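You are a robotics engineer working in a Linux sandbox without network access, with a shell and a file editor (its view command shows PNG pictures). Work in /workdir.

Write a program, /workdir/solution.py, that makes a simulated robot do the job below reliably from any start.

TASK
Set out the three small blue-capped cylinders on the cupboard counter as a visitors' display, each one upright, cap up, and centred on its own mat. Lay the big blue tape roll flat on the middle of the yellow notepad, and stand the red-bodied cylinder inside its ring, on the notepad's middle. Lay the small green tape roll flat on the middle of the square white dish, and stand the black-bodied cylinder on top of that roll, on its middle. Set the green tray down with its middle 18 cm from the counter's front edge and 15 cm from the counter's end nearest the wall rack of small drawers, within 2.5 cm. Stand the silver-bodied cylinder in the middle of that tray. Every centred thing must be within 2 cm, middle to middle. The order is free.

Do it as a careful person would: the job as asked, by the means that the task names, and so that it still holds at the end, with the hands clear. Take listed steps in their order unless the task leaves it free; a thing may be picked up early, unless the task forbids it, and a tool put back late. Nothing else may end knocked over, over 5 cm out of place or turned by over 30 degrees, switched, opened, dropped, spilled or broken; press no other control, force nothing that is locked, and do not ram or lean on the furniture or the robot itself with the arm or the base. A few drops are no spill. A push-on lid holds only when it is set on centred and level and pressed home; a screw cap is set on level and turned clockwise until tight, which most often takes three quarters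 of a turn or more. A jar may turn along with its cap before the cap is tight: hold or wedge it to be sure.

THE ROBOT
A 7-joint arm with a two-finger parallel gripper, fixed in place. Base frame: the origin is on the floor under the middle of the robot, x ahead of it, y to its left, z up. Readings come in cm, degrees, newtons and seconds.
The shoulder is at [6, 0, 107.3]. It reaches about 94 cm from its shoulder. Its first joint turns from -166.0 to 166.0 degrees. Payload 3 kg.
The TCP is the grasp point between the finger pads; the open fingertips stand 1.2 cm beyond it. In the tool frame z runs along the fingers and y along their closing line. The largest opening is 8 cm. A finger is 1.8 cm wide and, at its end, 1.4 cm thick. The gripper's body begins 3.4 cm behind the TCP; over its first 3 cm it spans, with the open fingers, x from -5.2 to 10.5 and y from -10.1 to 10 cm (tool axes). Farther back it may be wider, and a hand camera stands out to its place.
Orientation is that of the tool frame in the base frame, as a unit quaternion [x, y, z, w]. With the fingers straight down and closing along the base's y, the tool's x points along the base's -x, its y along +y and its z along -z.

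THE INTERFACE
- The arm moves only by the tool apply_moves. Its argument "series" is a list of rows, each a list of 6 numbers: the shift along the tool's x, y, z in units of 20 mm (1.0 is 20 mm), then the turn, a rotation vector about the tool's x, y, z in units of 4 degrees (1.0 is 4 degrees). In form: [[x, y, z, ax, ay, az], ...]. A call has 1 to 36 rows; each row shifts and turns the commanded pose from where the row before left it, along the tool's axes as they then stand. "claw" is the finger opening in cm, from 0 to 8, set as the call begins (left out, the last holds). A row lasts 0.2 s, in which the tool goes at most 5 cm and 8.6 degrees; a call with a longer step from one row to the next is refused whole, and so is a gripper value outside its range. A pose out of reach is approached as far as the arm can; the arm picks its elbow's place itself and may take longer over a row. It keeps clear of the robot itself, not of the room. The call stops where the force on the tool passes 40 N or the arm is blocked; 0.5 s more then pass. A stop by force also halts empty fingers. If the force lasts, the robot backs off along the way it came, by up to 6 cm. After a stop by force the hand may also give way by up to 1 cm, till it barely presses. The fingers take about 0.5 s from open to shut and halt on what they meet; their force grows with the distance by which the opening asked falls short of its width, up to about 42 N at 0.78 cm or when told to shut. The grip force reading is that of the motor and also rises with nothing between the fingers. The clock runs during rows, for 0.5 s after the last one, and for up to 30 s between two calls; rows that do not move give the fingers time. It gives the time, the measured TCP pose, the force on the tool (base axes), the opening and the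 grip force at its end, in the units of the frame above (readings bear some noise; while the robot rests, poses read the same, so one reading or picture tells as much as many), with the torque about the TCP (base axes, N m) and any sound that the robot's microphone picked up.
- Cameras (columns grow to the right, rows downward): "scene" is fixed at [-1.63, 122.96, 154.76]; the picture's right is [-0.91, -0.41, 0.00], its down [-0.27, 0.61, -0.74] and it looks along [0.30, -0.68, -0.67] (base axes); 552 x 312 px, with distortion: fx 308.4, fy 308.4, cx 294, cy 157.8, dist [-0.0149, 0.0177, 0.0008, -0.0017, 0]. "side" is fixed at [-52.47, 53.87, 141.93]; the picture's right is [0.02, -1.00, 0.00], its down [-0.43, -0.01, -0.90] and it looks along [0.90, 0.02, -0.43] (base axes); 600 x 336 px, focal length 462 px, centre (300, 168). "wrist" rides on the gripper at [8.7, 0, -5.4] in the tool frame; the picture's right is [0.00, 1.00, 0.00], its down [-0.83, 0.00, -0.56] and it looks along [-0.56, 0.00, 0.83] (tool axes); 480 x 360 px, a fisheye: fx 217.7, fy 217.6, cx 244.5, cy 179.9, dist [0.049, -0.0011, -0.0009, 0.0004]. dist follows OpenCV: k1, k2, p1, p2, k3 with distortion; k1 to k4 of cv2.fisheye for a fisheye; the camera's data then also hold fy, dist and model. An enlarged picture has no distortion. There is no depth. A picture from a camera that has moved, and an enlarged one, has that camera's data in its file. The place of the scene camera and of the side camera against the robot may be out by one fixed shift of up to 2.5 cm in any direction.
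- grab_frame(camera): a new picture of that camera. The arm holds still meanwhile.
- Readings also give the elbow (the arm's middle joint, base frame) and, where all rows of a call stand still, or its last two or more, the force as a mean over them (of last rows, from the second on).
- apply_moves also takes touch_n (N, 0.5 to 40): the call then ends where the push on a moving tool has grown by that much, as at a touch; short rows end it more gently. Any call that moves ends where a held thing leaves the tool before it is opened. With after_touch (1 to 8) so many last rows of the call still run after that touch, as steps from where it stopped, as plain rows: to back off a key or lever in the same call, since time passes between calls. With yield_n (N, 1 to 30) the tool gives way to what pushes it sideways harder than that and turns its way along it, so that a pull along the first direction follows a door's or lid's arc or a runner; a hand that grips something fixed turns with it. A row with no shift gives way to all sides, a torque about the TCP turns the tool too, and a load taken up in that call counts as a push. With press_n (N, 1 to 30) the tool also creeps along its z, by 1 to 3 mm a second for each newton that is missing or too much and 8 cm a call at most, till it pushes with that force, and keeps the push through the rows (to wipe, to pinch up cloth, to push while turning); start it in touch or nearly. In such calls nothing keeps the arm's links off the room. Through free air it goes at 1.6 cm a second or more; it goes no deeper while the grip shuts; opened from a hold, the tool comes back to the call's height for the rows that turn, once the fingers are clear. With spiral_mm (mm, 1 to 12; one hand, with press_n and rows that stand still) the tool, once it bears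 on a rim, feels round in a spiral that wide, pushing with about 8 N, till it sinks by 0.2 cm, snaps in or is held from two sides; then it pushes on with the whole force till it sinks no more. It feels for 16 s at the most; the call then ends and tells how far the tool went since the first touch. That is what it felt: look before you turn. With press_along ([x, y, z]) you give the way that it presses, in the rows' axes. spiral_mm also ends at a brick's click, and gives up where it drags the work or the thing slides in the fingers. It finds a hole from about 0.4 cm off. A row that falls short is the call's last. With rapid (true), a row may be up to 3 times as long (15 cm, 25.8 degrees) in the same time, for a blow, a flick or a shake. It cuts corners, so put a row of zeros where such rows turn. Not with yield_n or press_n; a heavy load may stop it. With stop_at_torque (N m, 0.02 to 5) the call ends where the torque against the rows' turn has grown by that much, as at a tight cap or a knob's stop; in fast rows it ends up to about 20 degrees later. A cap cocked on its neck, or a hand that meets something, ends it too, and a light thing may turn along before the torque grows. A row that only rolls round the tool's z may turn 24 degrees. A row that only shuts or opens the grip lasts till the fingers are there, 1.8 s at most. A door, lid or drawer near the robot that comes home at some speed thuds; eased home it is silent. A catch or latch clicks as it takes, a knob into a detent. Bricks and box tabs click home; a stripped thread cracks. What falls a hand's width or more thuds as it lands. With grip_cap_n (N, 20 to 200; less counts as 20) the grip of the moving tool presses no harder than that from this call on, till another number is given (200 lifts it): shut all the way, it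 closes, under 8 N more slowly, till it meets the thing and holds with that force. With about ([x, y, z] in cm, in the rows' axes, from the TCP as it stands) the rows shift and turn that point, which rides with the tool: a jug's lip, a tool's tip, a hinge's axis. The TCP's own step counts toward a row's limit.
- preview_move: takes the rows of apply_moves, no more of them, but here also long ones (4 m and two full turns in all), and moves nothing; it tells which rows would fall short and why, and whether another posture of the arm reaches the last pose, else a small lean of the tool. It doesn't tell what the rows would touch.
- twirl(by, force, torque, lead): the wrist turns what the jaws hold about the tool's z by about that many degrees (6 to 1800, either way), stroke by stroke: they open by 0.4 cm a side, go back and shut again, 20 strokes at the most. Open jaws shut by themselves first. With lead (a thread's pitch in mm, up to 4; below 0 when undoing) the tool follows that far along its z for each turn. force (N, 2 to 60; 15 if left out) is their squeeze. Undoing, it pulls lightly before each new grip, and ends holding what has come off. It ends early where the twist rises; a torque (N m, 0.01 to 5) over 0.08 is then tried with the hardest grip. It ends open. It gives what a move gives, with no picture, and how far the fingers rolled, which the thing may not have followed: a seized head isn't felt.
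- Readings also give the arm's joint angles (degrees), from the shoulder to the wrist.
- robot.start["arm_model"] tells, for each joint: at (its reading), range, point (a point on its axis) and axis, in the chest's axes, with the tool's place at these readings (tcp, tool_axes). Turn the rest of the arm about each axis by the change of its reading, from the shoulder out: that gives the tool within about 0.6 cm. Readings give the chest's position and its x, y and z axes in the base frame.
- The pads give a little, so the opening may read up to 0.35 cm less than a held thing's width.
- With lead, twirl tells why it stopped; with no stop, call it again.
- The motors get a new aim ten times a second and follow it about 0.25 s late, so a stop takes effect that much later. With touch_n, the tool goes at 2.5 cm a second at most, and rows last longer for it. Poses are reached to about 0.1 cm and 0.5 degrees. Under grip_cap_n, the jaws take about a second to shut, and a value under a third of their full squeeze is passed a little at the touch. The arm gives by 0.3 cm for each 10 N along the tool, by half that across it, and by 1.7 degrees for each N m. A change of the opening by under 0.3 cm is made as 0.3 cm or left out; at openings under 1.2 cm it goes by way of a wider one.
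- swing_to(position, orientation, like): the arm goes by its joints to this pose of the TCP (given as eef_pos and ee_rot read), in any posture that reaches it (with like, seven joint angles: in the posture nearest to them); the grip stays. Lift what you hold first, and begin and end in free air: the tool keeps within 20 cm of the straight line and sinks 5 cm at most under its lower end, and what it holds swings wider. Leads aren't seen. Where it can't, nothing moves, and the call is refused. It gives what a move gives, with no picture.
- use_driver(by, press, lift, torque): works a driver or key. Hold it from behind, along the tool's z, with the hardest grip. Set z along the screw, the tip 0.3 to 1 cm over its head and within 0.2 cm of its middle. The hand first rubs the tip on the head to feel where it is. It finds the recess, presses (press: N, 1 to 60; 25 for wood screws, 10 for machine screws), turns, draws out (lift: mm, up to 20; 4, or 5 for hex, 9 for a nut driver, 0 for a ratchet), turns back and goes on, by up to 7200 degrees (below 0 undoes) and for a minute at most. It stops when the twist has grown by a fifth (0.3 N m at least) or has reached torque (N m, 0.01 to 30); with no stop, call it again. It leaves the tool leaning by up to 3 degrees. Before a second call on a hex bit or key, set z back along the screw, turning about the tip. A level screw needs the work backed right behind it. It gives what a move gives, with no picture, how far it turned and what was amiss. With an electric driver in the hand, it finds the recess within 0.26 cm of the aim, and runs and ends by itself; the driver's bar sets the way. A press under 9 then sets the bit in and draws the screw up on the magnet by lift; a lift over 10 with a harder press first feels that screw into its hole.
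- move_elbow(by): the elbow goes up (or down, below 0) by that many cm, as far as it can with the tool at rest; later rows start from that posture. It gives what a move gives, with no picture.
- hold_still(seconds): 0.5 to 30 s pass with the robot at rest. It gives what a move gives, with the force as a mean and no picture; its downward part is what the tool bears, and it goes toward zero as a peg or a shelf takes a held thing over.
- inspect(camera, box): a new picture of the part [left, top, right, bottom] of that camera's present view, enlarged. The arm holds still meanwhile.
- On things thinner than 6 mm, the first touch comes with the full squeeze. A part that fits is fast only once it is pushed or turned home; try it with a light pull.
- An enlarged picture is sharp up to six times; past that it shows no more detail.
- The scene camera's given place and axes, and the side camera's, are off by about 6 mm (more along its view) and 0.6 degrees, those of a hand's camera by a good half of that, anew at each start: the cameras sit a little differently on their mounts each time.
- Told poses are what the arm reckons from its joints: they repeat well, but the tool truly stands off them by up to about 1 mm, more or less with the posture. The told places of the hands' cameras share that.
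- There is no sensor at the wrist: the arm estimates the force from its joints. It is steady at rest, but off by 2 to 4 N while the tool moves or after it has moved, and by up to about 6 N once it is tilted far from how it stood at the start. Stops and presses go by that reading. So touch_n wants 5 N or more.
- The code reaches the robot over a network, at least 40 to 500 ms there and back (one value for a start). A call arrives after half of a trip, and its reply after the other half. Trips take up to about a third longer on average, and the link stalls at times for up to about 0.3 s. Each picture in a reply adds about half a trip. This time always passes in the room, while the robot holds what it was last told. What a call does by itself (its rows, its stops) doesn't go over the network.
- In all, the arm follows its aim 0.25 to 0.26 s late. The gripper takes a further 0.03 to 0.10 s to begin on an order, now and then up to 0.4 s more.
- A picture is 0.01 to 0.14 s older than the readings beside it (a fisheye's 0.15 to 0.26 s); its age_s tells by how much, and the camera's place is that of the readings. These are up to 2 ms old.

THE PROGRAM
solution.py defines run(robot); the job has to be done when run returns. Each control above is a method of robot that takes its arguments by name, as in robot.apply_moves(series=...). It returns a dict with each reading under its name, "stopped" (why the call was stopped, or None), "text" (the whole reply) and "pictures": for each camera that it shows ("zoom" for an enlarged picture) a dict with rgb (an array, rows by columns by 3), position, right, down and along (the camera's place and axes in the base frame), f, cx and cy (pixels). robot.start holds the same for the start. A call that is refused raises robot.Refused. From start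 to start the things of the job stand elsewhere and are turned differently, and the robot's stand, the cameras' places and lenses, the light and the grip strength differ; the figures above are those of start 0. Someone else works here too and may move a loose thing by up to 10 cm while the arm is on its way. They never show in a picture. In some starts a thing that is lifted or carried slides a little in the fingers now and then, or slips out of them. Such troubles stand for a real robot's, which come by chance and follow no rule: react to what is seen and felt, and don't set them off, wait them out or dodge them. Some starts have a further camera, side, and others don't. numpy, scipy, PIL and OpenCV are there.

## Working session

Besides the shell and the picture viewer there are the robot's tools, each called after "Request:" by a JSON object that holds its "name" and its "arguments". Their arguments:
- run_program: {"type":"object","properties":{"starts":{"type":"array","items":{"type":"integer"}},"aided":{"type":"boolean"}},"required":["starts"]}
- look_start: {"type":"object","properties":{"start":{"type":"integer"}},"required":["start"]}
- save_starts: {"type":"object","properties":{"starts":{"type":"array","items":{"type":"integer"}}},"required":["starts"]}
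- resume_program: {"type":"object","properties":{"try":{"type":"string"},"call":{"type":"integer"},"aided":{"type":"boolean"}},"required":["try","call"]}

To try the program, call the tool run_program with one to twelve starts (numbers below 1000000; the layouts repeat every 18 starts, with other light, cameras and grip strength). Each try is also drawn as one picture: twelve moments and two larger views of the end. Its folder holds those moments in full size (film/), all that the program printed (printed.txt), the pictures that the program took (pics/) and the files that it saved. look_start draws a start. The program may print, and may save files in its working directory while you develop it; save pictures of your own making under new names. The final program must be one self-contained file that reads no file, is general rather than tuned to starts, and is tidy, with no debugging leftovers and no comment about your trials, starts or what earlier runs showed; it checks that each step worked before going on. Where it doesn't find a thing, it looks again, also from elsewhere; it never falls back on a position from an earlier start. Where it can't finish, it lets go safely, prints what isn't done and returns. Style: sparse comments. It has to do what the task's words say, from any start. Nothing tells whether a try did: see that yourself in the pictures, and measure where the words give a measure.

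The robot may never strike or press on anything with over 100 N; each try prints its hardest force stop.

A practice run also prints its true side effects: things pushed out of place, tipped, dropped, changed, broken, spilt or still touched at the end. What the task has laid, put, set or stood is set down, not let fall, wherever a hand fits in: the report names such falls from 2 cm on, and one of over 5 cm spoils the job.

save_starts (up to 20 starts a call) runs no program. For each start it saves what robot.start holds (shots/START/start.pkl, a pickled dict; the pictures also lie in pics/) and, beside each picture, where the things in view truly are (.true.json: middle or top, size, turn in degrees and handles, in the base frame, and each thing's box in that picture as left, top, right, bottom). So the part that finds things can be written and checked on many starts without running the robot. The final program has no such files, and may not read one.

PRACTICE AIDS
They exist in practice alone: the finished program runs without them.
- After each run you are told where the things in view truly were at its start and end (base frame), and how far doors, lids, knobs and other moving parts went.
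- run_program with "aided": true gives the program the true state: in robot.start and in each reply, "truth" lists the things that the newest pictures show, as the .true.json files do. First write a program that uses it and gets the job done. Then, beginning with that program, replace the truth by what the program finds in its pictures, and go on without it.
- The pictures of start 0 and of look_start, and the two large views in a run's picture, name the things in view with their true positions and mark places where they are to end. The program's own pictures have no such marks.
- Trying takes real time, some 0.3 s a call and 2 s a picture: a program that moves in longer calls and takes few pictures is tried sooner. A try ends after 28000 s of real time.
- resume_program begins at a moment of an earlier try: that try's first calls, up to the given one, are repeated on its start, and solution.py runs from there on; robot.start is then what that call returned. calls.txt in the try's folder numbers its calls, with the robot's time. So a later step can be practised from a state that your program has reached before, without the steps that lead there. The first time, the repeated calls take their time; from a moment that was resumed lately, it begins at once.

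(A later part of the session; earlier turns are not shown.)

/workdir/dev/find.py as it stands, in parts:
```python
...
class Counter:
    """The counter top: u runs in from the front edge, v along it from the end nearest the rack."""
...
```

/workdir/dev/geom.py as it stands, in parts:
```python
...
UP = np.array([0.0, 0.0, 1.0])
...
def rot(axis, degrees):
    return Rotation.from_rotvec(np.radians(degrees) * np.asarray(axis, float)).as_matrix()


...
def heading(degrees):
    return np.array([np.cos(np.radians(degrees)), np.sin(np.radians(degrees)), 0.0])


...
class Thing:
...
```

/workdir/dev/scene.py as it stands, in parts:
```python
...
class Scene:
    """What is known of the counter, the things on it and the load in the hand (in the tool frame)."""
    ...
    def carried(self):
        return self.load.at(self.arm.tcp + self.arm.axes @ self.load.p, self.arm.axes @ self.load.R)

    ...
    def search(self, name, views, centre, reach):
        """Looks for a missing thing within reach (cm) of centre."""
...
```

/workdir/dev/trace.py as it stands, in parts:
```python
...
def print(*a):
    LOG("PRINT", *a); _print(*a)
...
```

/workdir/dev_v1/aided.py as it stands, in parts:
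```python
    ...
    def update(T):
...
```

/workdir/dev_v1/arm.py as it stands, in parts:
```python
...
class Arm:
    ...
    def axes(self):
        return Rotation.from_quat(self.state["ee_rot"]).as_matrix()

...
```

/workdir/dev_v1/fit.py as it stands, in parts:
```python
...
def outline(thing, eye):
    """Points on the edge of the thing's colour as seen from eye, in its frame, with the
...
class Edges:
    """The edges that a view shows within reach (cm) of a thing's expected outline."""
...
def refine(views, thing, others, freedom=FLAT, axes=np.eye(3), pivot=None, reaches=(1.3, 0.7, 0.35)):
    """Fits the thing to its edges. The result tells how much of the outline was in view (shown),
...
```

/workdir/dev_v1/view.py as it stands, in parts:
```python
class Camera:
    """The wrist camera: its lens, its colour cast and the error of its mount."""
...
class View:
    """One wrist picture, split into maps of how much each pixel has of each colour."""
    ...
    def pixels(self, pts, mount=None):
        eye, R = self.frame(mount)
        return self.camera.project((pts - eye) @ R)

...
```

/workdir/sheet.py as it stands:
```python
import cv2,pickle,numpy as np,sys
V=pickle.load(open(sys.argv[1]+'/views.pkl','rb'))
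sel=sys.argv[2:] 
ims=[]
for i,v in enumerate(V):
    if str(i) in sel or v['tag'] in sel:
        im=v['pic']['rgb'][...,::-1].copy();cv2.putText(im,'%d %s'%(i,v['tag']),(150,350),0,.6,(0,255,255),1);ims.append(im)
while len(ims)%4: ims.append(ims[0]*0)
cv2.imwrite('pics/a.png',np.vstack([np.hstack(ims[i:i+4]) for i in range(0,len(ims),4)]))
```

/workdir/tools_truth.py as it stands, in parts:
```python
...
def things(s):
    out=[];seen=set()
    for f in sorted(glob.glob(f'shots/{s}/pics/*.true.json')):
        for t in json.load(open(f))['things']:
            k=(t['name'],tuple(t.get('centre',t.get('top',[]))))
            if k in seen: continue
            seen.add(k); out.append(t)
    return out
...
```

Request:
{"name": "run_program", "arguments": {"starts": [100,101,102,103,104,105]}}

```text
start 100: the program ran to its end; ended at 295 s after 143 calls; force stops 0; side effects: none; picture: runs/011_start100/film.png
truly, at the start (base frame, cm): masking tape middle [7.8, 65.8, 90.7], turned -135.0 degrees; notepad middle [49.5, 70.7, 89.9], turned -45.0 degrees; finished large-bore cylinder middle [29.7, 52.3, 90.7], turned -135.0 degrees; insulating tape middle [37.7, 47.3, 90.4], turned 53.0 degrees; weighing dish top [12.3, 49.6, 89.8], turned -169.0 degrees; finished small-bore cylinder middle [21.9, 60.1, 90.7], turned -135.0 degrees; finished goods tray middle [63.0, 49.4, 90.2], turned -45.0 degrees; cupboard counter top [28.3, 56.6, 89.5], turned -135.0 degrees; finished large-bore cylinder middle [21.2, 45.3, 90.7], turned -135.0 degrees; finished goods tray top [63.0, 49.4, 89.8], turned -45.0 degrees; batch card middle [31.8, 38.9, 89.7], its own corners [[24.6, 40.7, 89.5], [33.6, 31.7, 89.5], [39.0, 37.1, 89.5], [30.0, 46.1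, 89.5]], 100% lying open; cylinder cap middle [21.2, 45.3, 92.0], turned -135.0 degrees; large piston middle [21.2, 45.3, 91.0], turned 165.0 degrees; cylinder cap middle [29.7, 52.3, 92.0], turned -135.0 degrees; weighing dish middle [12.3, 49.6, 90.0], turned -169.0 degrees; cylinder cap middle [21.9, 60.1, 92.0], turned -135.0 degrees
truly, at the end (base frame, cm): masking tape middle [48.7, 71.2, 91.5], turned -165.0 degrees; notepad middle [49.5, 70.7, 89.9], turned -45.0 degrees; finished large-bore cylinder middle [49.5, 70.7, 91.5], turned -143.0 degrees; insulating tape middle [12.3, 49.7, 90.7], turned 49.0 degrees; weighing dish top [12.3, 49.7, 89.8], turned -169.0 degrees; finished small-bore cylinder middle [12.4, 49.7, 92.9], turned -142.0 degrees; finished goods tray middle [48.0, 31.6, 90.2], turned -45.0 degrees; cupboard counter top [28.3, 56.6, 89.5], turned -135.0 degrees; finished large-bore cylinder middle [48.1, 31.4, 91.0], turned -139.0 degrees; finished goods tray top [48.0, 31.6, 89.8], turned -45.0 degrees; cylinder cap middle [12.4, 49.7, 94.2], turned -142.0 degrees; batch card middle [31.8, 38.9, 89.7], its own corners [[24.6, 40.7, 89.5], [33.6, 31.7, 89.5], [39.0, 37.1, 89.5], [30.0, 46.1, 89.5]], 100% lying open; weighing dish middle [12.3, 49.7, 90.0], turned -169.0 degrees; cylinder cap middle [48.1, 31.4, 92.3], turned -139.0 degrees
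truly, parts that move: bolts drawer slides from 0 (shut) to 105 (open) mm: 0 at the start, 0 to 0 on the way, 0 at the end; rework drawer slides from 0 (shut) to 105 (open) mm: 0 at the start, 0 to 0 on the way, 0 at the end; pistons drawer slides from 0 (shut) to 105 (open) mm: 0 at the start, 0 to 0 on the way, 0 at the end; springs drawer slides from 0 (shut) to 105 (open) mm: 0 at the start, 0 to 0 on the way, 0 at the end
The display is set out.

start 101: the program ran to its end; ended at 275 s after 151 calls; force stops 0; side effects: none; picture: runs/011_start101/film.png
truly, at the start (base frame, cm): masking tape middle [11.1, 66.5, 90.7], turned -138.0 degrees; notepad middle [46.3, 66.5, 89.9], turned 138.0 degrees; finished large-bore cylinder middle [29.7, 52.3, 90.7], turned -135.0 degrees; insulating tape middle [38.9, 26.7, 90.4], turned -124.0 degrees; weighing dish top [9.1, 50.7, 89.8], turned 145.0 degrees; finished small-bore cylinder middle [21.9, 60.1, 90.7], turned -135.0 degrees; finished goods tray middle [62.3, 50.0, 90.2], turned -45.0 degrees; cupboard counter top [28.3, 56.6, 89.5], turned -135.0 degrees; finished large-bore cylinder middle [21.2, 45.3, 90.7], turned -135.0 degrees; finished goods tray top [62.3, 50.0, 89.8], turned -45.0 degrees; batch card middle [31.8, 38.9, 89.7], its own corners [[24.7, 40.7, 89.5], [33.6, 31.7, 89.5], [39.0, 37.1, 89.5], [30.0, 46.1, 89.5]], 100% lying open; cylinder cap middle [29.7, 52.3, 92.0], turned -135.0 degrees; cylinder cap middle [21.2, 45.3, 92.0], turned -135.0 degrees; large piston middle [21.2, 45.3, 91.0], turned 165.0 degrees; bolts drawer middle [69.2, 61.1, 114.1], slid to 0.0 (shut 0.0, open 10.5); pistons drawer middle [62.5, 67.8, 114.1], slid to 0.0 (shut 0.0,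 open 10.5)
truly, at the end (base frame, cm): masking tape middle [47.3, 66.2, 91.5], turned -165.0 degrees; notepad middle [46.3, 66.5, 89.9], turned 138.0 degrees; finished large-bore cylinder middle [46.6, 66.8, 91.5], turned -142.0 degrees; insulating tape middle [9.1, 50.9, 90.7], turned -122.0 degrees; weighing dish top [9.1, 50.8, 89.8], turned 145.0 degrees; finished small-bore cylinder middle [9.1, 50.7, 92.9], turned -138.0 degrees; finished goods tray middle [48.1, 31.7, 90.2], turned -45.0 degrees; cupboard counter top [28.3, 56.6, 89.5], turned -135.0 degrees; finished large-bore cylinder middle [48.1, 31.5, 91.0], turned -139.0 degrees; finished goods tray top [48.1, 31.7, 89.8], turned -45.0 degrees; cylinder cap middle [9.1, 50.7, 94.2], turned -138.0 degrees; weighing dish middle [9.1, 50.8, 90.0], turned 145.0 degrees; batch card middle [31.8, 38.9, 89.7], its own corners [[24.7, 40.7, 89.5], [33.6, 31.7, 89.5], [39.0, 37.1, 89.5], [30.0, 46.1, 89.5]], 100% lying open; cylinder cap middle [48.1, 31.5, 92.3], turned -139.0 degrees
truly, parts that move: bolts drawer slides from 0 (shut) to 105 (open) mm: 0 at the start, 0 to 0 on the way, 0 at the end; pistons drawer slides from 0 (shut) to 105 (open) mm: 0 at the start, 0 to 0 on the way, 0 at the end; rework drawer slides from 0 (shut) to 105 (open) mm: 0 at the start, 0 to 0 on the way, 0 at the end; springs drawer slides from 0 (shut) to 105 (open) mm: 0 at the start, 0 to 0 on the way, 0 at the end
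Trying again: the green tray slipped out of the fingers.
The display is set out.

start 102: the program ran to its end; ended at 290 s after 154 calls; force stops 0; side effects: none; picture: runs/011_start102/film.png
truly, at the start (base frame, cm): masking tape middle [4.2, 55.2, 90.7], turned -135.0 degrees; notepad middle [42.4, 58.9, 89.9], turned 128.0 degrees; finished large-bore cylinder middle [26.2, 41.7, 90.7], turned -135.0 degrees; insulating tape middle [37.6, 17.8, 90.4], turned -74.0 degrees; weighing dish top [6.3, 40.8, 89.8], turned -145.0 degrees; finished small-bore cylinder middle [18.4, 49.5, 90.7], turned -135.0 degrees; finished goods tray middle [58.8, 39.4, 90.2], turned -45.0 degrees; cupboard counter top [24.7, 46.0, 89.5], turned -135.0 degrees; finished large-bore cylinder middle [17.7, 34.6, 90.7], turned -135.0 degrees; finished goods tray top [58.8, 39.4, 89.8], turned -45.0 degrees; cylinder cap middle [26.2, 41.7, 92.0], turned -135.0 degrees; cylinder cap middle [18.4, 49.5, 92.0], turned -135.0 degrees; small piston middle [18.4, 49.5, 91.0], turned -165.0 degrees; cylinder cap middle [17.7, 34.6, 92.0], turned -135.0 degrees; large piston middle [17.7, 34.6, 91.0], turned 165.0 degrees; springs drawer middle [52.4, 63.8, 114.1], slid to 0.0 (shut 0.0, open 10.5)
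truly, at the end (base frame, cm): masking tape middle [41.7, 59.7, 91.5], turned -153.0 degrees; notepad middle [42.4, 58.9, 89.9], turned 128.0 degrees; finished large-bore cylinder middle [42.6, 59.1, 91.5], turned -141.0 degrees; insulating tape middle [6.3, 40.9, 90.7], turned -68.0 degrees; weighing dish top [6.3, 40.9, 89.8], turned -145.0 degrees; finished small-bore cylinder middle [6.3, 40.7, 92.9], turned -136.0 degrees; finished goods tray middle [44.6, 21.1, 90.2], turned -45.0 degrees; cupboard counter top [24.7, 46.0, 89.5], turned -135.0 degrees; finished large-bore cylinder middle [44.6, 20.8, 91.0], turned -127.0 degrees; finished goods tray top [44.6, 21.1, 89.8], turned -45.0 degrees; cylinder cap middle [6.3, 40.7, 94.2], turned -136.0 degrees; weighing dish middle [6.3, 40.9, 90.0], turned -145.0 degrees; batch card middle [28.3, 28.3, 89.7], its own corners [[21.1, 30.1, 89.5], [30.1, 21.1, 89.5], [35.5, 26.5, 89.5], [26.5, 35.5, 89.5]], 100% lying open; sponge middle [-4.9, 65.8, 91.1]; cylinder cap middle [42.6, 59.1, 92.8], turned -141.0 degrees; large piston middle [42.6, 59.1, 91.8], turned -141.0 degrees
truly, parts that move: springs drawer slides from 0 (shut) to 105 (open) mm: 0 at the start, 0 to 0 on the way, 0 at the end; bolts drawer slides from 0 (shut) to 105 (open) mm: 0 at the start, 0 to 0 on the way, 0 at the end; rework drawer slides from 0 (shut) to 105 (open) mm: 0 at the start, 0 to 0 on the way, 0 at the end; pistons drawer slides from 0 (shut) to 105 (open) mm: 0 at the start, 0 to 0 on the way, 0 at the end
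Trying again: the silver cylinder slipped out of the fingers.
The display is set out.

start 103: the program ran to its end; ended at 332 s after 167 calls; force stops 0; side effects: none; picture: runs/011_start103/film.png
truly, at the start (base frame, cm): masking tape middle [5.7, 55.8, 90.7], turned -155.0 degrees; notepad middle [49.5, 63.6, 89.9], turned -45.0 degrees; finished large-bore cylinder middle [29.7, 45.3, 90.7], turned -135.0 degrees; insulating tape middle [38.7, 40.6, 90.4], turned 39.0 degrees; weighing dish top [16.5, 44.3, 89.8], turned 51.0 degrees; finished small-bore cylinder middle [21.9, 53.0, 90.7], turned -135.0 degrees; finished goods tray middle [62.4, 40.0, 90.2], turned -45.0 degrees; cupboard counter top [28.3, 49.5, 89.5], turned -135.0 degrees; finished large-bore cylinder middle [21.2, 38.2, 90.7], turned -135.0 degrees; finished goods tray top [62.4, 40.0, 89.8], turned -45.0 degrees; batch card middle [31.8, 31.8, 89.7], its own corners [[24.7, 33.6, 89.5], [33.6, 24.6, 89.5], [39.0, 30.0, 89.5], [30.0, 39.0, 89.5]], 100% lying open; cylinder cap middle [21.2, 38.2, 92.0], turned -135.0 degrees; large piston middle [21.2, 38.2, 91.0], turned 165.0 degrees; cylinder cap middle [29.7, 45.3, 92.0], turned -135.0 degrees
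truly, at the end (base frame, cm): masking tape middle [48.6, 64.3, 91.5], turned 168.0 degrees; notepad middle [49.5, 63.6, 89.9], turned -45.0 degrees; finished large-bore cylinder middle [49.4, 63.7, 91.5], turned -144.0 degrees; insulating tape middle [16.6, 44.4, 90.7], turned 34.0 degrees; weighing dish top [16.6, 44.3, 89.8], turned 51.0 degrees; finished small-bore cylinder middle [16.7, 44.4, 92.9], turned -158.0 degrees; finished goods tray middle [48.2, 24.7, 90.2], turned -45.0 degrees; cupboard counter top [28.3, 49.5, 89.5], turned -135.0 degrees; finished large-bore cylinder middle [48.3, 24.5, 91.0], turned -128.0 degrees; finished goods tray top [48.2, 24.7, 89.8], turned -45.0 degrees; cylinder cap middle [16.7, 44.4, 94.2], turned -158.0 degrees; batch card middle [31.8, 31.8, 89.7], its own corners [[24.7, 33.6, 89.5], [33.6, 24.6, 89.5], [39.0, 30.0, 89.5], [30.0, 39.0, 89.5]], 100% lying open; weighing dish middle [16.6, 44.3, 90.0], turned 51.0 degrees; cylinder cap middle [48.3, 24.5, 92.3], turned -128.0 degrees; cylinder cap middle [49.4, 63.7, 92.8], turned -144.0 degrees; springs drawer middle [55.9, 67.4, 114.1], slid to 0.0 (shut 0.0, open 10.5)
truly, parts that move: bolts drawer slides from 0 (shut) to 105 (open) mm: 0 at the start, 0 to 0 on the way, 0 at the end; pistons drawer slides from 0 (shut) to 105 (open) mm: 0 at the start, 0 to 0 on the way, 0 at the end; rework drawer slides from 0 (shut) to 105 (open) mm: 0 at the start, 0 to 0 on the way, 0 at the end; springs drawer slides from 0 (shut) to 105 (open) mm: 0 at the start, 0 to 0 on the way, 0 at the end
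Trying again: the red cylinder slipped out of the fingers.
Trying again: the black cylinder slipped out of the fingers.
The display is set out.

start 104: the program ran to its end; ended at 291 s after 155 calls; force stops 0; side effects: none; picture: runs/011_start104/film.png
truly, at the start (base frame, cm): masking tape middle [44.6, 40.7, 90.7], turned 82.0 degrees; notepad middle [80.0, 15.0, 89.9], turned -90.0 degrees; finished large-bore cylinder middle [53.0, 16.0, 90.7], turned 180.0 degrees; insulating tape middle [44.6, -11.6, 90.4], turned 117.0 degrees; weighing dish top [37.1, 24.9, 89.8], turned -82.0 degrees; finished small-bore cylinder middle [53.0, 27.0, 90.7], turned 180.0 degrees; finished goods tray middle [74.6, -8.9, 90.2], turned -90.0 degrees; cupboard counter top [55.0, 20.0, 89.5], turned 180.0 degrees; finished large-bore cylinder middle [42.0, 17.0, 90.7], turned 180.0 degrees; finished goods tray top [74.6, -8.9, 89.8], turned -90.0 degrees; cylinder cap middle [42.0, 17.0, 92.0], turned 180.0 degrees; batch card middle [45.0, 5.0, 89.7], its own corners [[41.2, 11.3, 89.5], [41.2, -1.4, 89.5], [48.8, -1.4, 89.5], [48.8, 11.3, 89.5]], 100% lying open; cylinder cap middle [53.0, 16.0, 92.0], turned 180.0 degrees; weighing dish middle [37.1, 24.9, 90.0], turned -82.0 degrees; cylinder cap middle [53.0, 27.0, 92.0], turned 180.0 degrees
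truly, at the end (base frame, cm): masking tape middle [79.8, 16.0, 91.5], turned 47.0 degrees; notepad middle [80.0, 15.0, 89.9], turned -90.0 degrees; finished large-bore cylinder middle [80.0, 15.0, 91.5], turned 173.0 degrees; insulating tape middle [37.1, 24.9, 90.7], turned 115.0 degrees; weighing dish top [37.1, 24.9, 89.8], turned -82.0 degrees; finished small-bore cylinder middle [37.1, 24.9, 92.9], turned 174.0 degrees; finished goods tray middle [51.6, -11.7, 90.2], turned -90.0 degrees; cupboard counter top [55.0, 20.0, 89.5], turned 180.0 degrees; finished large-bore cylinder middle [51.5, -12.0, 91.0], turned -174.0 degrees; finished goods tray top [51.6, -11.7, 89.8], turned -90.0 degrees; cylinder cap middle [37.1, 24.9, 94.2], turned 174.0 degrees; small piston middle [37.1, 24.9, 93.2], turned 144.0 degrees; batch card middle [45.0, 5.0, 89.7], its own corners [[41.2, 11.3, 89.5], [41.2, -1.4, 89.5], [48.8, -1.4, 89.5], [48.8, 11.3, 89.5]], 100% lying open; weighing dish middle [37.1, 24.9, 90.0], turned -82.0 degrees; cylinder cap middle [51.5, -12.0, 92.3], turned -174.0 degrees; cylinder cap middle [80.0, 15.0, 92.8], turned 173.0 degrees
truly, parts that move: bolts drawer slides from 0 (shut) to 105 (open) mm: 0 at the start, 0 to 0 on the way, 0 at the end; rework drawer slides from 0 (shut) to 105 (open) mm: 0 at the start, 0 to 0 on the way, 0 at the end; pistons drawer slides from 0 (shut) to 105 (open) mm: 0 at the start, 0 to 0 on the way, 0 at the end; springs drawer slides from 0 (shut) to 105 (open) mm: 0 at the start, 0 to 0 on the way, 0 at the end
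Trying again: the green tape roll slipped out of the fingers.
The display is set out.

start 105: the program ran to its end; ended at 357 s after 195 calls; force stops 0; side effects: none; picture: runs/011_start105/film.png
truly, at the start (base frame, cm): masking tape middle [0.7, 65.8, 90.7], turned -135.0 degrees; notepad middle [42.4, 70.7, 89.9], turned -45.0 degrees; finished large-bore cylinder middle [22.6, 52.3, 90.7], turned -135.0 degrees; insulating tape middle [40.9, 32.0, 90.4], turned 102.0 degrees; weighing dish top [8.9, 54.0, 89.8], turned 150.0 degrees; finished small-bore cylinder middle [14.8, 60.1, 90.7], turned -135.0 degrees; finished goods tray middle [54.9, 49.9, 90.2], turned -45.0 degrees; cupboard counter top [21.2, 56.6, 89.5], turned -135.0 degrees; finished large-bore cylinder middle [14.1, 45.3, 90.7], turned -135.0 degrees; finished goods tray top [54.9, 49.9, 89.8], turned -45.0 degrees; batch card middle [24.7, 38.9, 89.7], its own corners [[17.6, 40.7, 89.5], [26.5, 31.7, 89.5], [31.9, 37.1, 89.5], [22.9, 46.1, 89.5]], 100% lying open; cylinder cap middle [14.1, 45.3, 92.0], turned -135.0 degrees
truly, at the end (base frame, cm): masking tape middle [41.5, 71.2, 91.5], turned -163.0 degrees; notepad middle [42.4, 70.7, 89.9], turned -45.0 degrees; finished large-bore cylinder middle [42.4, 70.7, 91.5], turned -143.0 degrees; insulating tape middle [8.9, 54.1, 90.7], turned 102.0 degrees; weighing dish top [8.9, 54.0, 89.8], turned 150.0 degrees; finished small-bore cylinder middle [8.9, 54.2, 92.9], turned -130.0 degrees; finished goods tray middle [41.1, 31.6, 90.2], turned -45.0 degrees; cupboard counter top [21.2, 56.6, 89.5], turned -135.0 degrees; finished large-bore cylinder middle [41.3, 31.5, 91.0], turned -128.0 degrees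; finished goods tray top [41.1, 31.6, 89.8], turned -45.0 degrees; cylinder cap middle [8.9, 54.2, 94.2], turned -130.0 degrees; small piston middle [8.9, 54.2, 93.2], turned -160.0 degrees; weighing dish middle [8.9, 54.0, 90.0], turned 150.0 degrees; batch card middle [24.5, 39.1, 89.7], its own corners [[17.4, 40.9, 89.5], [26.3, 31.9, 89.5], [31.7, 37.3, 89.5], [22.7, 46.3, 89.5]], 100% lying open; cylinder cap middle [41.3, 31.5, 92.3], turned -128.0 degrees
truly, parts that move: rework drawer slides from 0 (shut) to 105 (open) mm: 0 at the start, 0 to 0 on the way, 0 at the end; bolts drawer slides from 0 (shut) to 105 (open) mm: 0 at the start, 0 to 0 on the way, 0 at the end; pistons drawer slides from 0 (shut) to 105 (open) mm: 0 at the start, 0 to 0 on the way, 0 at the end; springs drawer slides from 0 (shut) to 105 (open) mm: 0 at the start, 0 to 0 on the way, 0 at the end
Trying again: the green tray would not go down at its place.
Could not put it aside: the green tray slipped out of the fingers.
The display is set out.
```

```bash
cd /workdir; for s in 101 102 103 104; do echo "== $s"; grep -n "slipped" runs/011_start$s/log.txt | cut -d: -f1 | while read n; do sed -n "$((n-12)),$((n+7))p" runs/011_start$s/log.txt | cut -c1-190; echo ..; done; done
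```

```text
== 101
PLACED roll offset 0.16
PLAN tray [41.   17.25  0.  ] -> [18.  14.3  0. ] grip [ 0.   -5.55  1.7 ] yaw 135 open 3.0
       apply 24 {'claw': 8} [31.25 18.19 10.83] yaw 135 tilt 0 gap 7.99 J [ 54  22 -14  98   6  60 -96] F [1.0, 0.2, -0.7]  
  look 14 t 84.4
       apply 7 {'claw': 3.0} [35.6  17.2   5.24] yaw 135 tilt -0 gap 2.99 J [ 53  34 -14  89  10  58 -99] F [0.5, 0.4, 2.3]  
  look 15 t 86.5
       apply 9 {'touch_n': 8} [35.59 17.32  1.73] yaw 134 tilt 0 gap 2.99 J [ 52  37 -13  90  10  54 -99] F [1.1, 1.4, 1.5]  
       apply 4 {'claw': 0.0} [35.59 17.32  1.73] yaw 134 tilt 0 gap 0.22 J [ 52  37 -13  90  10  54 -99] F [1.1, 1.6, 1.6]  
       apply 7 {} [35.47 17.23  6.1 ] yaw 135 tilt -0 gap 0.22 J [ 52  33 -13  89   8  59 -98] F [0.7, -0.6, -1.7]  
  look 16 t 92.7
    load True tray [ 0.06 -5.59  1.83] axis [ 0.  0. -1.]
       apply 19 {} [23.38 15.66  6.24] yaw 135 tilt 0 gap 0.0 J [ 53  13 -14 120   4  47 -99] F [0.7, 0.9, 0.3] stopped in row 9: the held thing left the tool; the commanded pose is now the 
PRINT Trying again: the green tray slipped out of the fingers.
       apply 6 {} [23.37 15.67 10.98] yaw 135 tilt 0 gap 0.0 J [ 53   9 -14 118   2  53 -98] F [1.1, -1.0, -1.7]  
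       apply 7 {'claw': 8} [29.47 21.31 10.97] yaw 130 tilt 0 gap 7.99 J [ 55  19 -11 103   4  58 -88] F [-0.3, -1.2, 0.0]  
  look 17 t 98.9
    search tray True [31.26 16.01 -0.  ]
PLAN tray [31.26 16.01 -0.  ] -> [18.  14.3  0. ] grip [ 0.   -5.55  1.7 ] yaw 135 open 3.0
       apply 6 {'claw': 8} [25.7  16.95 11.02] yaw 135 tilt -0 gap 7.99 J [ 51  13 -12 112   3  55 -96] F [1.2, 0.1, 1.5]  
  look 18 t 101.2
..
== 102
  look 19 t 118.0
PLACED tray offset 0.87
       apply 9 {'claw': 8} [15.2  19.44 23.97] yaw 135 tilt 0 gap 8.01 J [ 66 -32 -26 137 -14  73 -88] F [0.7, -0.6, 0.2]  
       swing 0 {} [15.17 19.45 23.99] yaw 136 tilt 1 gap 8.01 J [  33  -28    2  137    0   71 -101] F [0.3, -0.5, 0.9]  
PLAN silver [ 8.5  42.76 -0.  ] -> [17.92 14.13  0.3 ] grip [0.   0.   2.15] yaw 131 open 6.5
       apply 16 {'claw': 8} [ 8.68 43.82 11.05] yaw 132 tilt -0 gap 8.01 J [ 48 -29  25 156  15  52 -70] F [1.0, 0.3, 2.3]  
  look 20 t 126.2
       apply 6 {'claw': 6.5} [ 8.42 42.67  6.28] yaw 131 tilt -0 gap 6.51 J [ 48 -24  26 160  15  43 -71] F [0.3, -0.6, 1.4]  
  look 21 t 128.2
       apply 10 {'touch_n': 8} [ 8.59 42.61  2.17] yaw 132 tilt -0 gap 6.51 J [ 46 -17  27 161  14  35 -70] F [0.6, 0.1, 2.3]  
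       apply 4 {'claw': 0.0} [ 8.57 42.61  2.18] yaw 132 tilt -0 gap 3.96 J [ 46 -17  27 161  14  35 -70] F [0.4, 0.5, 2.4]  
       apply 7 {} [ 8.5  42.64  6.62] yaw 131 tilt 0 gap 0.3 J [ 48 -24  26 160  15  43 -71] F [-0.6, -0.2, 2.1] stopped in row 6: the held thing left the tool; the commanded pose is now the
PRINT Trying again: the silver cylinder slipped out of the fingers.
       apply 5 {} [ 8.45 42.61 11.01] yaw 131 tilt -0 gap 0.0 J [ 48 -30  23 156  14  52 -71] F [0.4, 0.7, 1.7]  
       apply 4 {'claw': 8} [ 8.45 41.23 10.92] yaw 131 tilt 0 gap 8.01 J [ 48 -31  22 158  14  52 -73] F [-2.4, -1.0, 3.5]  
  look 22 t 137.4
    fit dish [ 4.79 55.03  0.  ] -> [ 4.86 55.01  0.  ] shown 0.29 agree 1.00 spread 5.00 misfit 0.14
    search silver True [ 9.05 42.56 -0.  ]
PLAN silver [ 9.05 42.56 -0.  ] -> [17.92 14.13  0.3 ] grip [0.   0.   2.15] yaw 131 open 6.5
       apply 5 {'claw': 8} [ 9.16 43.53 11.05] yaw 131 tilt 0 gap 8.01 J [ 48 -28  24 155  14  52 -70] F [1.5, -0.7, 1.4]  
..
== 103
  look 26 t 151.9
       apply 7 {'claw': 6.5} [19.41 41.84  6.65] yaw 242 tilt 35 gap 6.45 J [  59   -1    1  155  -10   -9 -172] F [0.2, 1.0, 0.2]  
  look 27 t 154.4
       apply 10 {'touch_n': 8} [19.39 41.87  2.35] yaw 242 tilt 35 gap 6.45 J [  62    7    0  155   -1  -16 -179] F [0.2, 1.7, 1.9]  
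       apply 4 {'claw': 0.0} [19.39 41.87  2.35] yaw 242 tilt 35 gap 3.94 J [  62    7    0  155   -1  -16 -179] F [0.3, 1.7, 1.8]  
       apply 7 {} [19.41 41.87  6.77] yaw 242 tilt 35 gap 3.94 J [  62   -1    0  155   -3   -9 -177] F [0.3, 1.6, -0.2]  
  look 28 t 161.4
    load True red [-1.24  0.02  2.18] axis [ 0.55 -0.   -0.84]
       apply 9 {} [26.78 37.21  6.93] yaw 236 tilt 33 gap 3.94 J [  47    6    7  143  -10   -3 -173] F [-0.2, 0.7, -1.7]  
  look 29 t 164.2
    load True red [-1.23  0.04  2.19] axis [ 0.54 -0.   -0.84]
       apply 23 {} [38.79 39.4   6.93] yaw 236 tilt 33 gap 0.0 J [  48   23    6  118  -12    7 -170] F [0.1, 0.6, 0.6] stopped in row 14: the held thing left the tool; the commanded pose is
PRINT Trying again: the red cylinder slipped out of the fingers.
       apply 6 {} [35.75 39.41 10.91] yaw 236 tilt 33 gap 0.0 J [  46   14    9  124  -11    9 -171] F [1.1, 1.9, -0.3]  
       apply 36 {'claw': 8} [30.07 39.09 11.14] yaw 58 tilt 1 gap 8.0 J [ 62  14  -5 110   2  57  -3] F [-0.3, 0.1, 0.7]  
       apply 8 {'claw': 8} [37.57 39.12 11.09] yaw 56 tilt 0 gap 8.0 J [62 26 -8 92  4 62 -3] F [-1.0, 0.4, 0.0]  
  look 30 t 180.1
    fit red [36.98 39.1   0.  ] -> [36.42 39.09  0.8 ] shown 1.00 agree 1.00 spread 0.03 misfit 0.64
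    search red True [36.42 39.09  0.8 ]
PLAN red [36.42 39.09  0.8 ] -> [46.54 40.86  0.8 ] grip [-1.23  0.    2.05] yaw 236 open 6.5
..
       apply 8 {} [34.9  46.19 11.06] yaw 236 tilt 22 gap 2.33 J [  41   17   22  114  -16   29 -162] F [0.6, 0.6, -0.4]  
       apply 4 {'claw': 8} [34.85 45.45 11.03] yaw 236 tilt 22 gap 8.0 J [  40   17   22  115  -17   29 -163] F [-0.4, 1.3, -0.4]  
  look 42 t 259.9
PLACED ring offset 1.13
PLAN black [19.53 52.87 -0.  ] -> [ 9.74 50.53  2.2 ] grip [0.   0.   2.15] yaw 178 open 6.5
       apply 14 {'claw': 8} [18.83 53.58 11.1 ] yaw 178 tilt -0 gap 8.0 J [  51    5   24  123   -2   53 -102] F [0.7, 1.2, -0.4]  
  look 43 t 263.8
       apply 6 {'claw': 6.5} [19.68 52.88  6.34] yaw 178 tilt 0 gap 6.5 J [  50   10   23  125   -6   46 -101] F [-1.8, 0.5, 0.7]  
  look 44 t 266.0
       apply 10 {'touch_n': 8} [19.74 52.81  2.13] yaw 178 tilt -0 gap 6.5 J [  54   14   20  126   -7   40 -100] F [-0.5, -0.4, 0.1]  
       apply 4 {'claw': 0.0} [19.74 52.81  2.13] yaw 178 tilt -0 gap 3.96 J [  54   14   20  126   -7   40 -100] F [-0.6, -0.4, 0.2]  
       apply 7 {} [19.71 52.87  6.5 ] yaw 178 tilt 0 gap 0.0 J [  53   10   21  124   -5   47 -102] F [-0.2, 1.2, 0.1] stopped in row 7: the held thing left the tool; the commanded pose is n
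PRINT Trying again: the black cylinder slipped out of the fingers.
       apply 5 {} [19.66 52.92 11.  ] yaw 178 tilt 0 gap 0.0 J [  52    6   21  122   -3   53 -103] F [0.0, 2.0, -1.0]  
       apply 4 {'claw': 8} [20.76 51.79 11.01] yaw 178 tilt 0 gap 8.0 J [  51    6   21  121   -3   53 -105] F [-0.9, 1.2, 1.1]  
  look 45 t 275.9
    search black True [18.7 52.2  0. ]
PLAN black [18.7 52.2  0. ] -> [ 9.74 50.53  2.2 ] grip [0.   0.   2.15] yaw 193 open 6.5
       apply 6 {'claw': 8} [17.81 52.67 10.98] yaw 193 tilt -0 gap 8.0 J [  52    3   23  126   -1   52 -118] F [-0.4, 0.2, 0.1]  
  look 46 t 278.2
..
== 104
SURVEY z 89.54 [-0.05  0.09 -0.21  0.28 -0.13 -0.19] corner [ 33.47 -26.    89.54] ang 0.1 L 91.8 D 62.4 rack [53.7  24.65 21.8 ] {'pad': array([46.56, 40.82,  0.  ]), 'tray': array([41.13, 
       apply 11 {'claw': 8} [ 3.81 51.03 11.  ] yaw 204 tilt 1 gap 8.0 J [  22  -22   17  151    8   50 -171] F [0.6, -2.3, -0.4]  
  look 7 t 41.2
    search dish True [ 3.74 50.91  0.  ]
PLAN roll [11.13 14.32 -0.  ] -> [ 3.74 50.91  0.3 ] grip [0.  0.  2.1] yaw 58 open 8.0
       apply 29 {'claw': 8} [11.53 15.08 10.96] yaw 58 tilt 0 gap 8.0 J [-27 -20  11 150   5  50 -77] F [0.7, 0.4, 1.9]  
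  look 8 t 48.0
       apply 6 {'claw': 8.0} [11.07 14.41  5.58] yaw 58 tilt 0 gap 8.0 J [-27 -14  11 154   4  40 -78] F [-0.3, -1.0, 1.7]  
  look 9 t 49.9
       apply 9 {'touch_n': 8} [11.1  14.29  2.13] yaw 58 tilt 0 gap 8.0 J [-27  -9  11 155   3  33 -77] F [-0.1, -1.3, 2.3]  
       apply 4 {'claw': 0.0} [11.1  14.29  2.13] yaw 58 tilt 0 gap 6.12 J [-27  -9  11 155   3  33 -77] F [-0.1, -1.3, 2.4]  
       apply 7 {} [11.06 14.34  6.57] yaw 58 tilt -0 gap 0.0 J [-30 -16  13 153   6  42 -80] F [1.9, -2.0, -1.2] stopped in row 6: the held thing left the tool; the commanded pose is now the
PRINT Trying again: the green tape roll slipped out of the fingers.
       apply 5 {} [11.06 14.36 11.01] yaw 58 tilt -0 gap 0.0 J [-29 -21  12 150   6  50 -80] F [-0.9, -2.2, 0.2]  
       apply 4 {'claw': 8} [10.41 13.28 11.04] yaw 58 tilt 0 gap 8.0 J [-30 -21  11 151   5  50 -81] F [2.1, 0.3, 0.9]  
  look 10 t 58.4
    search roll True [10.88 14.67  0.  ]
PLAN roll [10.88 14.67  0.  ] -> [ 3.74 50.91  0.3 ] grip [0.  0.  2.1] yaw 59 open 8.0
       apply 5 {'claw': 8} [11.43 15.47 10.96] yaw 58 tilt 0 gap 8.0 J [-28 -21  13 150   6  50 -78] F [-1.4, -2.9, -0.7]  
  look 11 t 60.2
..
```

```bash
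cd /workdir; sed -n '/PLAN tray/,/PLACED tray/p' runs/011_start105/log.txt | cut -c1-175 | sed 's/J \[[^]]*\]//' | head -80
```

```text
PLAN tray [40.69 17.47  0.  ] -> [18.  14.3  0. ] grip [ 0.   -5.55  1.7 ] yaw 135 open 3.0
       apply 21 {'claw': 8} [31.13 18.4  11.08] yaw 135 tilt -0 gap 8.0  F [-0.6, 0.4, -0.2]  
  look 15 t 94.5
       apply 7 {'claw': 3.0} [35.2  17.51  5.19] yaw 135 tilt -0 gap 3.0  F [-0.4, 0.9, -0.2]  
  look 16 t 96.9
       apply 9 {'touch_n': 8} [35.15 17.51  1.74] yaw 135 tilt -0 gap 3.0  F [0.0, 0.4, -0.5]  
       apply 4 {'claw': 0.0} [35.15 17.51  1.74] yaw 135 tilt -0 gap 0.25  F [-0.1, 0.4, -0.5]  
       apply 7 {} [35.12 17.55  6.14] yaw 135 tilt 0 gap 0.25  F [-0.5, -0.1, -1.1]  
  look 17 t 103.5
    load True tray [ 0.02 -5.56  1.87] axis [ 0. -0. -1.]
       apply 18 {} [12.47 14.2   6.37] yaw 135 tilt 0 gap 0.2  F [0.7, 0.3, -0.8]  
  look 18 t 108.2
    load False tray [ 0.02 -5.56  1.87] axis [ 0. -0. -1.]
       apply 4 {} [12.37 14.27  6.25] yaw 135 tilt 0 gap 0.2  F [-0.3, 0.6, -0.8]  
  look 19 t 110.0
    load False tray [ 0.02 -5.56  1.87] axis [ 0. -0. -1.]
       apply 10 {'touch_n': 7} [12.52 14.36  2.51] yaw 135 tilt -0 gap 0.2  F [-1.4, 0.3, 0.2]  
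       apply 17 {'touch_n': 6} [12.48 14.31  2.34] yaw 135 tilt -0 gap 0.2  F [-0.7, 0.3, 1.2] stopped in row 5: the force on the tool changed b
    lower False [0.03 0.02 0.47]
       apply 9 {} [12.4  14.31  6.24] yaw 135 tilt 0 gap 0.2  F [-1.3, 0.5, -0.6]  
       apply 3 {} [12.38 14.32  6.32] yaw 135 tilt 0 gap 0.2  F [-1.3, 0.8, -0.8]  
  look 20 t 118.6
    load False tray [ 0.02 -5.56  1.87] axis [ 0. -0. -1.]
       apply 4 {} [12.42 14.36  6.23] yaw 135 tilt -0 gap 0.2  F [-0.5, -0.2, -0.9]  
  look 21 t 120.4
    load False tray [ 0.02 -5.56  1.87] axis [ 0. -0. -1.]
       apply 10 {'touch_n': 7} [12.47 14.26  2.49] yaw 135 tilt -0 gap 0.2  F [-0.4, 0.5, -1.4]  
       apply 17 {'touch_n': 6} [12.45 14.33  2.37] yaw 135 tilt -0 gap 0.2  F [-0.4, 0.7, -1.0] stopped in row 4: the force on the tool changed 
    lower False [-0.01  0.01  0.5 ]
       apply 9 {} [12.44 14.36  6.24] yaw 135 tilt 0 gap 0.2  F [0.0, 0.4, -2.4]  
       apply 3 {} [12.42 14.31  6.25] yaw 135 tilt -0 gap 0.2  F [-0.2, 0.1, -1.5]  
  look 22 t 128.8
    load False tray [ 0.02 -5.56  1.87] axis [ 0. -0. -1.]
       apply 4 {} [12.46 14.27  6.31] yaw 135 tilt 0 gap 0.2  F [-0.4, -0.1, -1.4]  
  look 23 t 130.6
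    load False tray [ 0.02 -5.56  1.87] axis [ 0. -0. -1.]
       apply 10 {'touch_n': 7} [12.41 14.29  2.48] yaw 135 tilt 0 gap 0.2  F [-0.8, 0.5, -1.1]  
       apply 17 {'touch_n': 6} [12.5  14.37  2.39] yaw 135 tilt -0 gap 0.2  F [-1.1, -0.2, -0.7] stopped in row 3: the force on the tool changed
    lower False [0.   0.08 0.52]
       apply 9 {} [12.43 14.31  6.24] yaw 135 tilt 0 gap 0.2  F [-0.9, 0.7, -0.9]  
       apply 3 {} [12.4  14.3   6.33] yaw 135 tilt 0 gap 0.2  F [-0.7, 0.8, -0.7]  
  look 24 t 138.8
    load False tray [ 0.02 -5.56  1.87] axis [ 0. -0. -1.]
       apply 4 {} [12.4  14.29  6.33] yaw 135 tilt 0 gap 0.2  F [-0.7, 0.8, -0.7]  
  look 25 t 140.6
    load False tray [ 0.02 -5.56  1.87] axis [ 0. -0. -1.]
       apply 10 {'touch_n': 7} [12.48 14.29  2.39] yaw 135 tilt -0 gap 0.2  F [-0.3, 0.6, -0.5]  
       apply 17 {'touch_n': 6} [12.49 14.37  2.4 ] yaw 135 tilt -0 gap 0.2  F [-0.7, 0.5, 0.6] stopped in row 5: the force on the tool changed b
    lower False [-0.01  0.07  0.53]
       apply 9 {} [12.42 14.31  6.27] yaw 135 tilt 0 gap 0.2  F [-0.1, 1.2, -1.7]  
PRINT Trying again: the green tray would not go down at its place.
       apply 6 {} [14.41 17.04  6.26] yaw 135 tilt -0 gap 0.2  F [-1.0, 0.7, -0.9]  
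  look 26 t 149.8
    load False tray [ 0.02 -5.56  1.87] axis [ 0. -0. -1.]
       apply 4 {} [14.47 16.99  6.25] yaw 135 tilt -0 gap 0.2  F [-1.0, 0.7, -1.5]  
  look 27 t 151.6
    load False tray [ 0.02 -5.56  1.87] axis [ 0. -0. -1.]
       apply 10 {'touch_n': 7} [14.43 16.96  2.54] yaw 135 tilt 0 gap 0.2  F [0.0, -0.2, -1.3]  
       apply 17 {'touch_n': 6} [14.45 16.96  2.45] yaw 135 tilt 0 gap 0.2  F [0.2, 0.1, 0.0] stopped in row 5: the force on the tool changed by 
    lower False [ 0.04 -0.02  0.58]
       apply 8 {} [14.44 17.    6.19] yaw 135 tilt -0 gap 0.2  F [-0.8, 0.8, -1.1]  
       apply 3 {} [14.42 16.99  6.28] yaw 135 tilt -0 gap 0.2  F [-0.4, 0.0, -1.0]  
  look 28 t 159.9
    load False tray [ 0.02 -5.56  1.87] axis [ 0. -0. -1.]
       apply 4 {} [14.41 17.01  6.25] yaw 135 tilt 1 gap 0.2  F [-1.1, 0.6, -0.6]  
  look 29 t 161.7
    load False tray [ 0.02 -5.56  1.87] axis [ 0. -0. -1.]
       apply 10 {'touch_n': 7} [14.45 17.01  4.46] yaw 135 tilt -0 gap 0.0  F [0.1, 1.2, -0.2] stopped in row 4: the held thing left the tool; t
PRINT Could not put it aside: the green tray slipped out of the fingers.
       apply 6 {} [14.4  17.04 10.99] yaw 135 tilt -0 gap 0.0  F [-0.6, 0.3, -0.9]  
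       apply 7 {'claw': 8} [20.03 22.26 10.99] yaw 135 tilt -0 gap 8.0  F [-1.1, 0.1, -0.4]  
  look 30 t 167.4
    search tray True [20.65 16.99 -0.  ]
PLAN tray [20.65 16.99 -0.  ] -> [18.  14.3  0. ] grip [ 0.   -5.55  1.7 ] yaw 135 open 3.0
       apply 6 {'claw': 8} [15.12 17.98 11.03] yaw 135 tilt 0 gap 8.0  F [-1.0, 0.7, 0.4]  
  look 31 t 169.8
       apply 6 {'claw': 3.0} [15.04 17.01  5.24] yaw 134 tilt 0 gap 3.05  F [-1.1, 0.7, -0.3]  
  look 32 t 171.9
       apply 9 {'touch_n': 8} [15.05 17.06  1.67] yaw 135 tilt 0 gap 3.05  F [-1.3, 0.2, 0.5]  
       apply 4 {'claw': 0.0} [15.05 17.06  1.67] yaw 135 tilt 0 gap 0.25  F [-1.2, 0.2, 0.4]  
```

```bash
cd /workdir; python sheet.py runs/011_start105 16 17 18 19 20 26 29 30
```

```text
(no output)
```

View /workdir/pics/a.png

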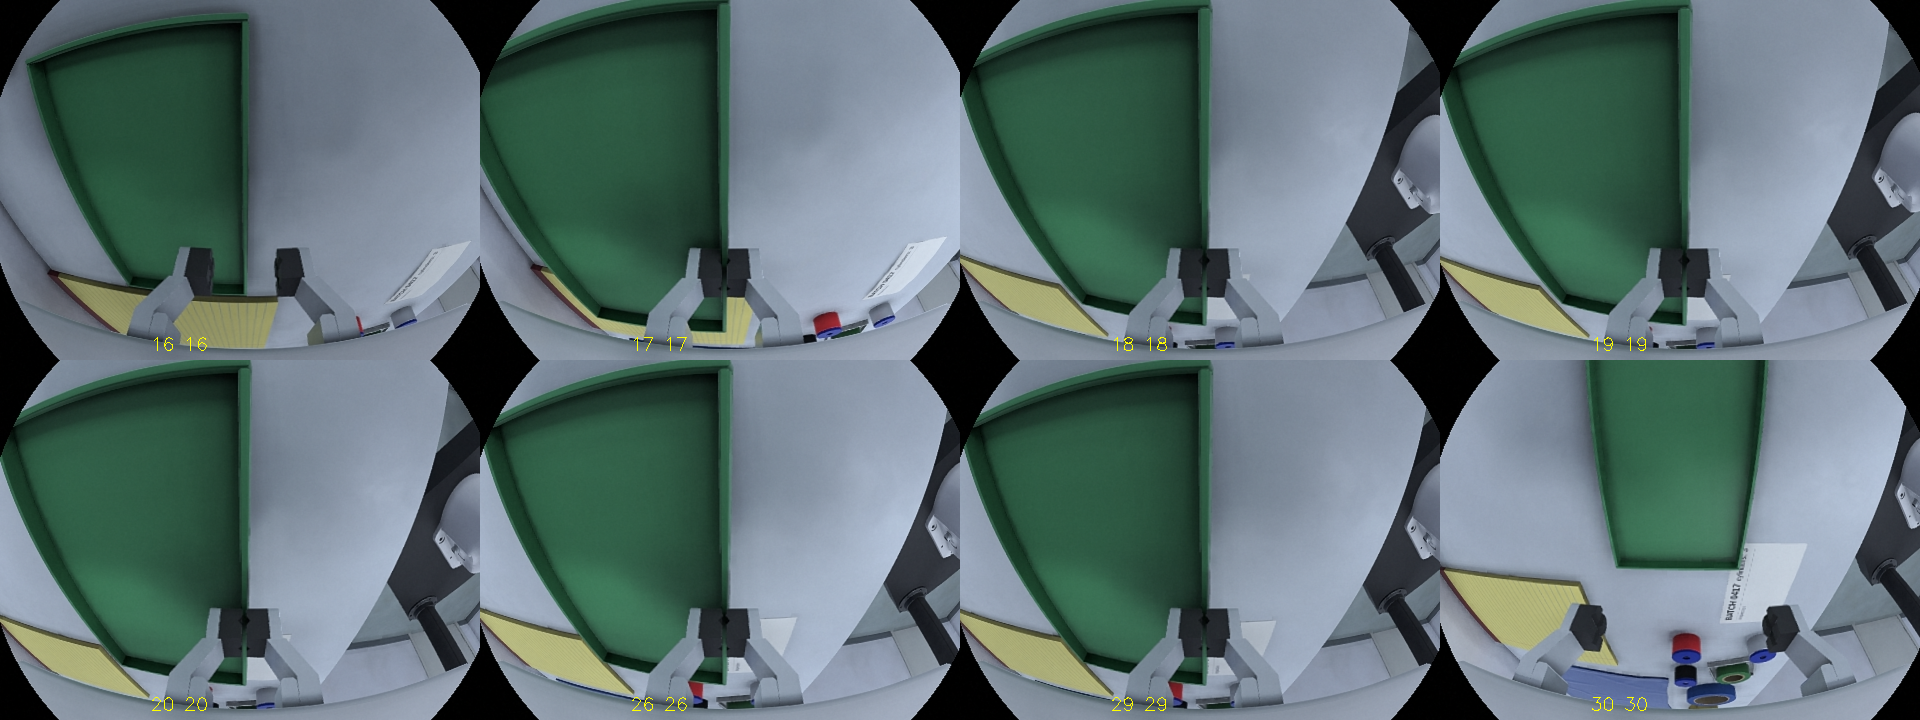

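```bash
cd /workdir; cat > replay.py <<'E'
import pickle,glob,sys,time,json,re
for f in ('geom','arm','view','fit','find','scene','job'): exec(compile(open(f'/workdir/dev/{f}.py').read(),f,'exec'))
np.set_printoptions(precision=2,suppress=True,linewidth=200)
class FakeArm: pass
def load(run):
    L=pickle.load(open(run+'/views.pkl','rb'))
    m=re.search(r'SURVEY z (\S+) .*corner \[(.*?)\] ang (\S+) L (\S+) D (\S+) rack \[(.*?)\]',open(run+'/log.txt').read())
    o=np.array(m[2].split(),float);a=float(m[3]);r=np.array(m[6].split(),float)
    C=Counter([o,o+float(m[4])*heading(a+90)],heading(a),Thing('rack',o+r[0]*heading(a)+r[1]*heading(a+90)+r[2]*UP,rot(UP,a)))
    return Camera(L[0]['pic']),L,C
def at(R,i):
    cam,L,C=R;v=L[i];cam.mount=L[-1]['mount']
    arm=FakeArm();arm.tcp,arm.axes,arm.gap=v['pos'],v['axes'],v['gap']
    S=Scene(arm);S.camera=cam;S.counter=C;S.z=C.z
    S.things.update({n:Thing(n,*x) for n,x in v['W'].items()})
    S.load=Thing(*v['load']) if v['load'] else None
    return S,View(cam,v['pic'],v['pos'],v['axes'],v['gap'])
def draw(R,i,view,things,others=(),k=2,reach=0.35):
    im=cv2.resize(R[1][i]['pic']['rgb'][...,::-1],None,fx=k,fy=k,interpolation=cv2.INTER_CUBIC)
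    for t in things:
        e=Edges(view,t,[o for o in others if o.name!=t.name],reach);loc=outline(t,view.eye)[0]
        for p,s,a in zip(view.pixels(loc@t.R.T+t.p),e.shown,e.agree):
            cv2.circle(im,tuple(((p+.5)*k).astype(int)),2,(0,255,0) if a else (0,0,255) if s else (128,128,128),-1)
    return im
def q(f): return 'shown %.2f agree %.2f spread %.2f misfit %.2f'%(f.shown,f.agree,f.spread,f.misfit)
def save(ims,n=2):
    while len(ims)%n: ims.append(ims[0]*0)
    cv2.imwrite('/workdir/pics/a.png',np.vstack([np.hstack(ims[i:i+n]) for i in range(0,len(ims),n)]))
E
cat > t_b.py <<'E'
from replay import *
R=load('runs/011_start105');ims=[]
for i in (17,18):
    S,view=at(R,i);tcp,axes=S.arm.tcp,S.arm.axes
    for fr in ((1.0, 0.15, 1.0, 1.5, 8, 1.5),(1.0, 0.15, 1.0, 6, 8, 2)):
      for reaches in ((0.8, 0.5, 0.3), (2.0, 1.2, 0.6, 0.3)):
        fit = refine([view], S.carried(), [], fr, axes, tcp, reaches)
        print(i,(fit.p-tcp)@axes,axes.T@fit.R[:,2],q(fit))
      ims.append(draw(R,i,view,[fit]))
save(ims)
E
python t_b.py; grep -c "load False" runs/01[01]*/log.txt;  grep "load False" runs/01[01]*/log.txt | awk '{print $1,$4}' | sort | uniq -c
```

```text
17 [ 0.02 -5.56  1.87] [ 0. -0. -1.] shown 0.34 agree 1.00 spread 0.06 misfit 0.11
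17 [ 0.02 -5.56  1.87] [ 0. -0. -1.] shown 0.34 agree 1.00 spread 0.06 misfit 0.11
17 [ 0.01 -5.56  1.85] [ 0. -0. -1.] shown 0.34 agree 1.00 spread 0.12 misfit 0.11
17 [ 0.01 -5.56  1.85] [ 0. -0. -1.] shown 0.34 agree 1.00 spread 0.12 misfit 0.11
18 [-0.17 -5.54  1.93] [ 0. -0. -1.] shown 0.38 agree 0.25 spread 0.39 misfit 0.37
18 [-0.18 -5.54  1.92] [-0. -0. -1.] shown 0.38 agree 0.25 spread 0.38 misfit 0.36
18 [-0.12 -5.5   2.2 ] [ 0.02 -0.05 -1.  ] shown 0.44 agree 0.25 spread 0.42 misfit 0.26
18 [-0.12 -5.5   2.18] [ 0.02 -0.05 -1.  ] shown 0.44 agree 0.25 spread 0.42 misfit 0.26
runs/010_start18/log.txt:0
runs/011_start100/log.txt:0
runs/011_start101/log.txt:1
runs/011_start102/log.txt:0
runs/011_start103/log.txt:0
runs/011_start104/log.txt:0
runs/011_start105/log.txt:12
      1 runs/011_start101/log.txt: black
     12 runs/011_start105/log.txt: tray
```

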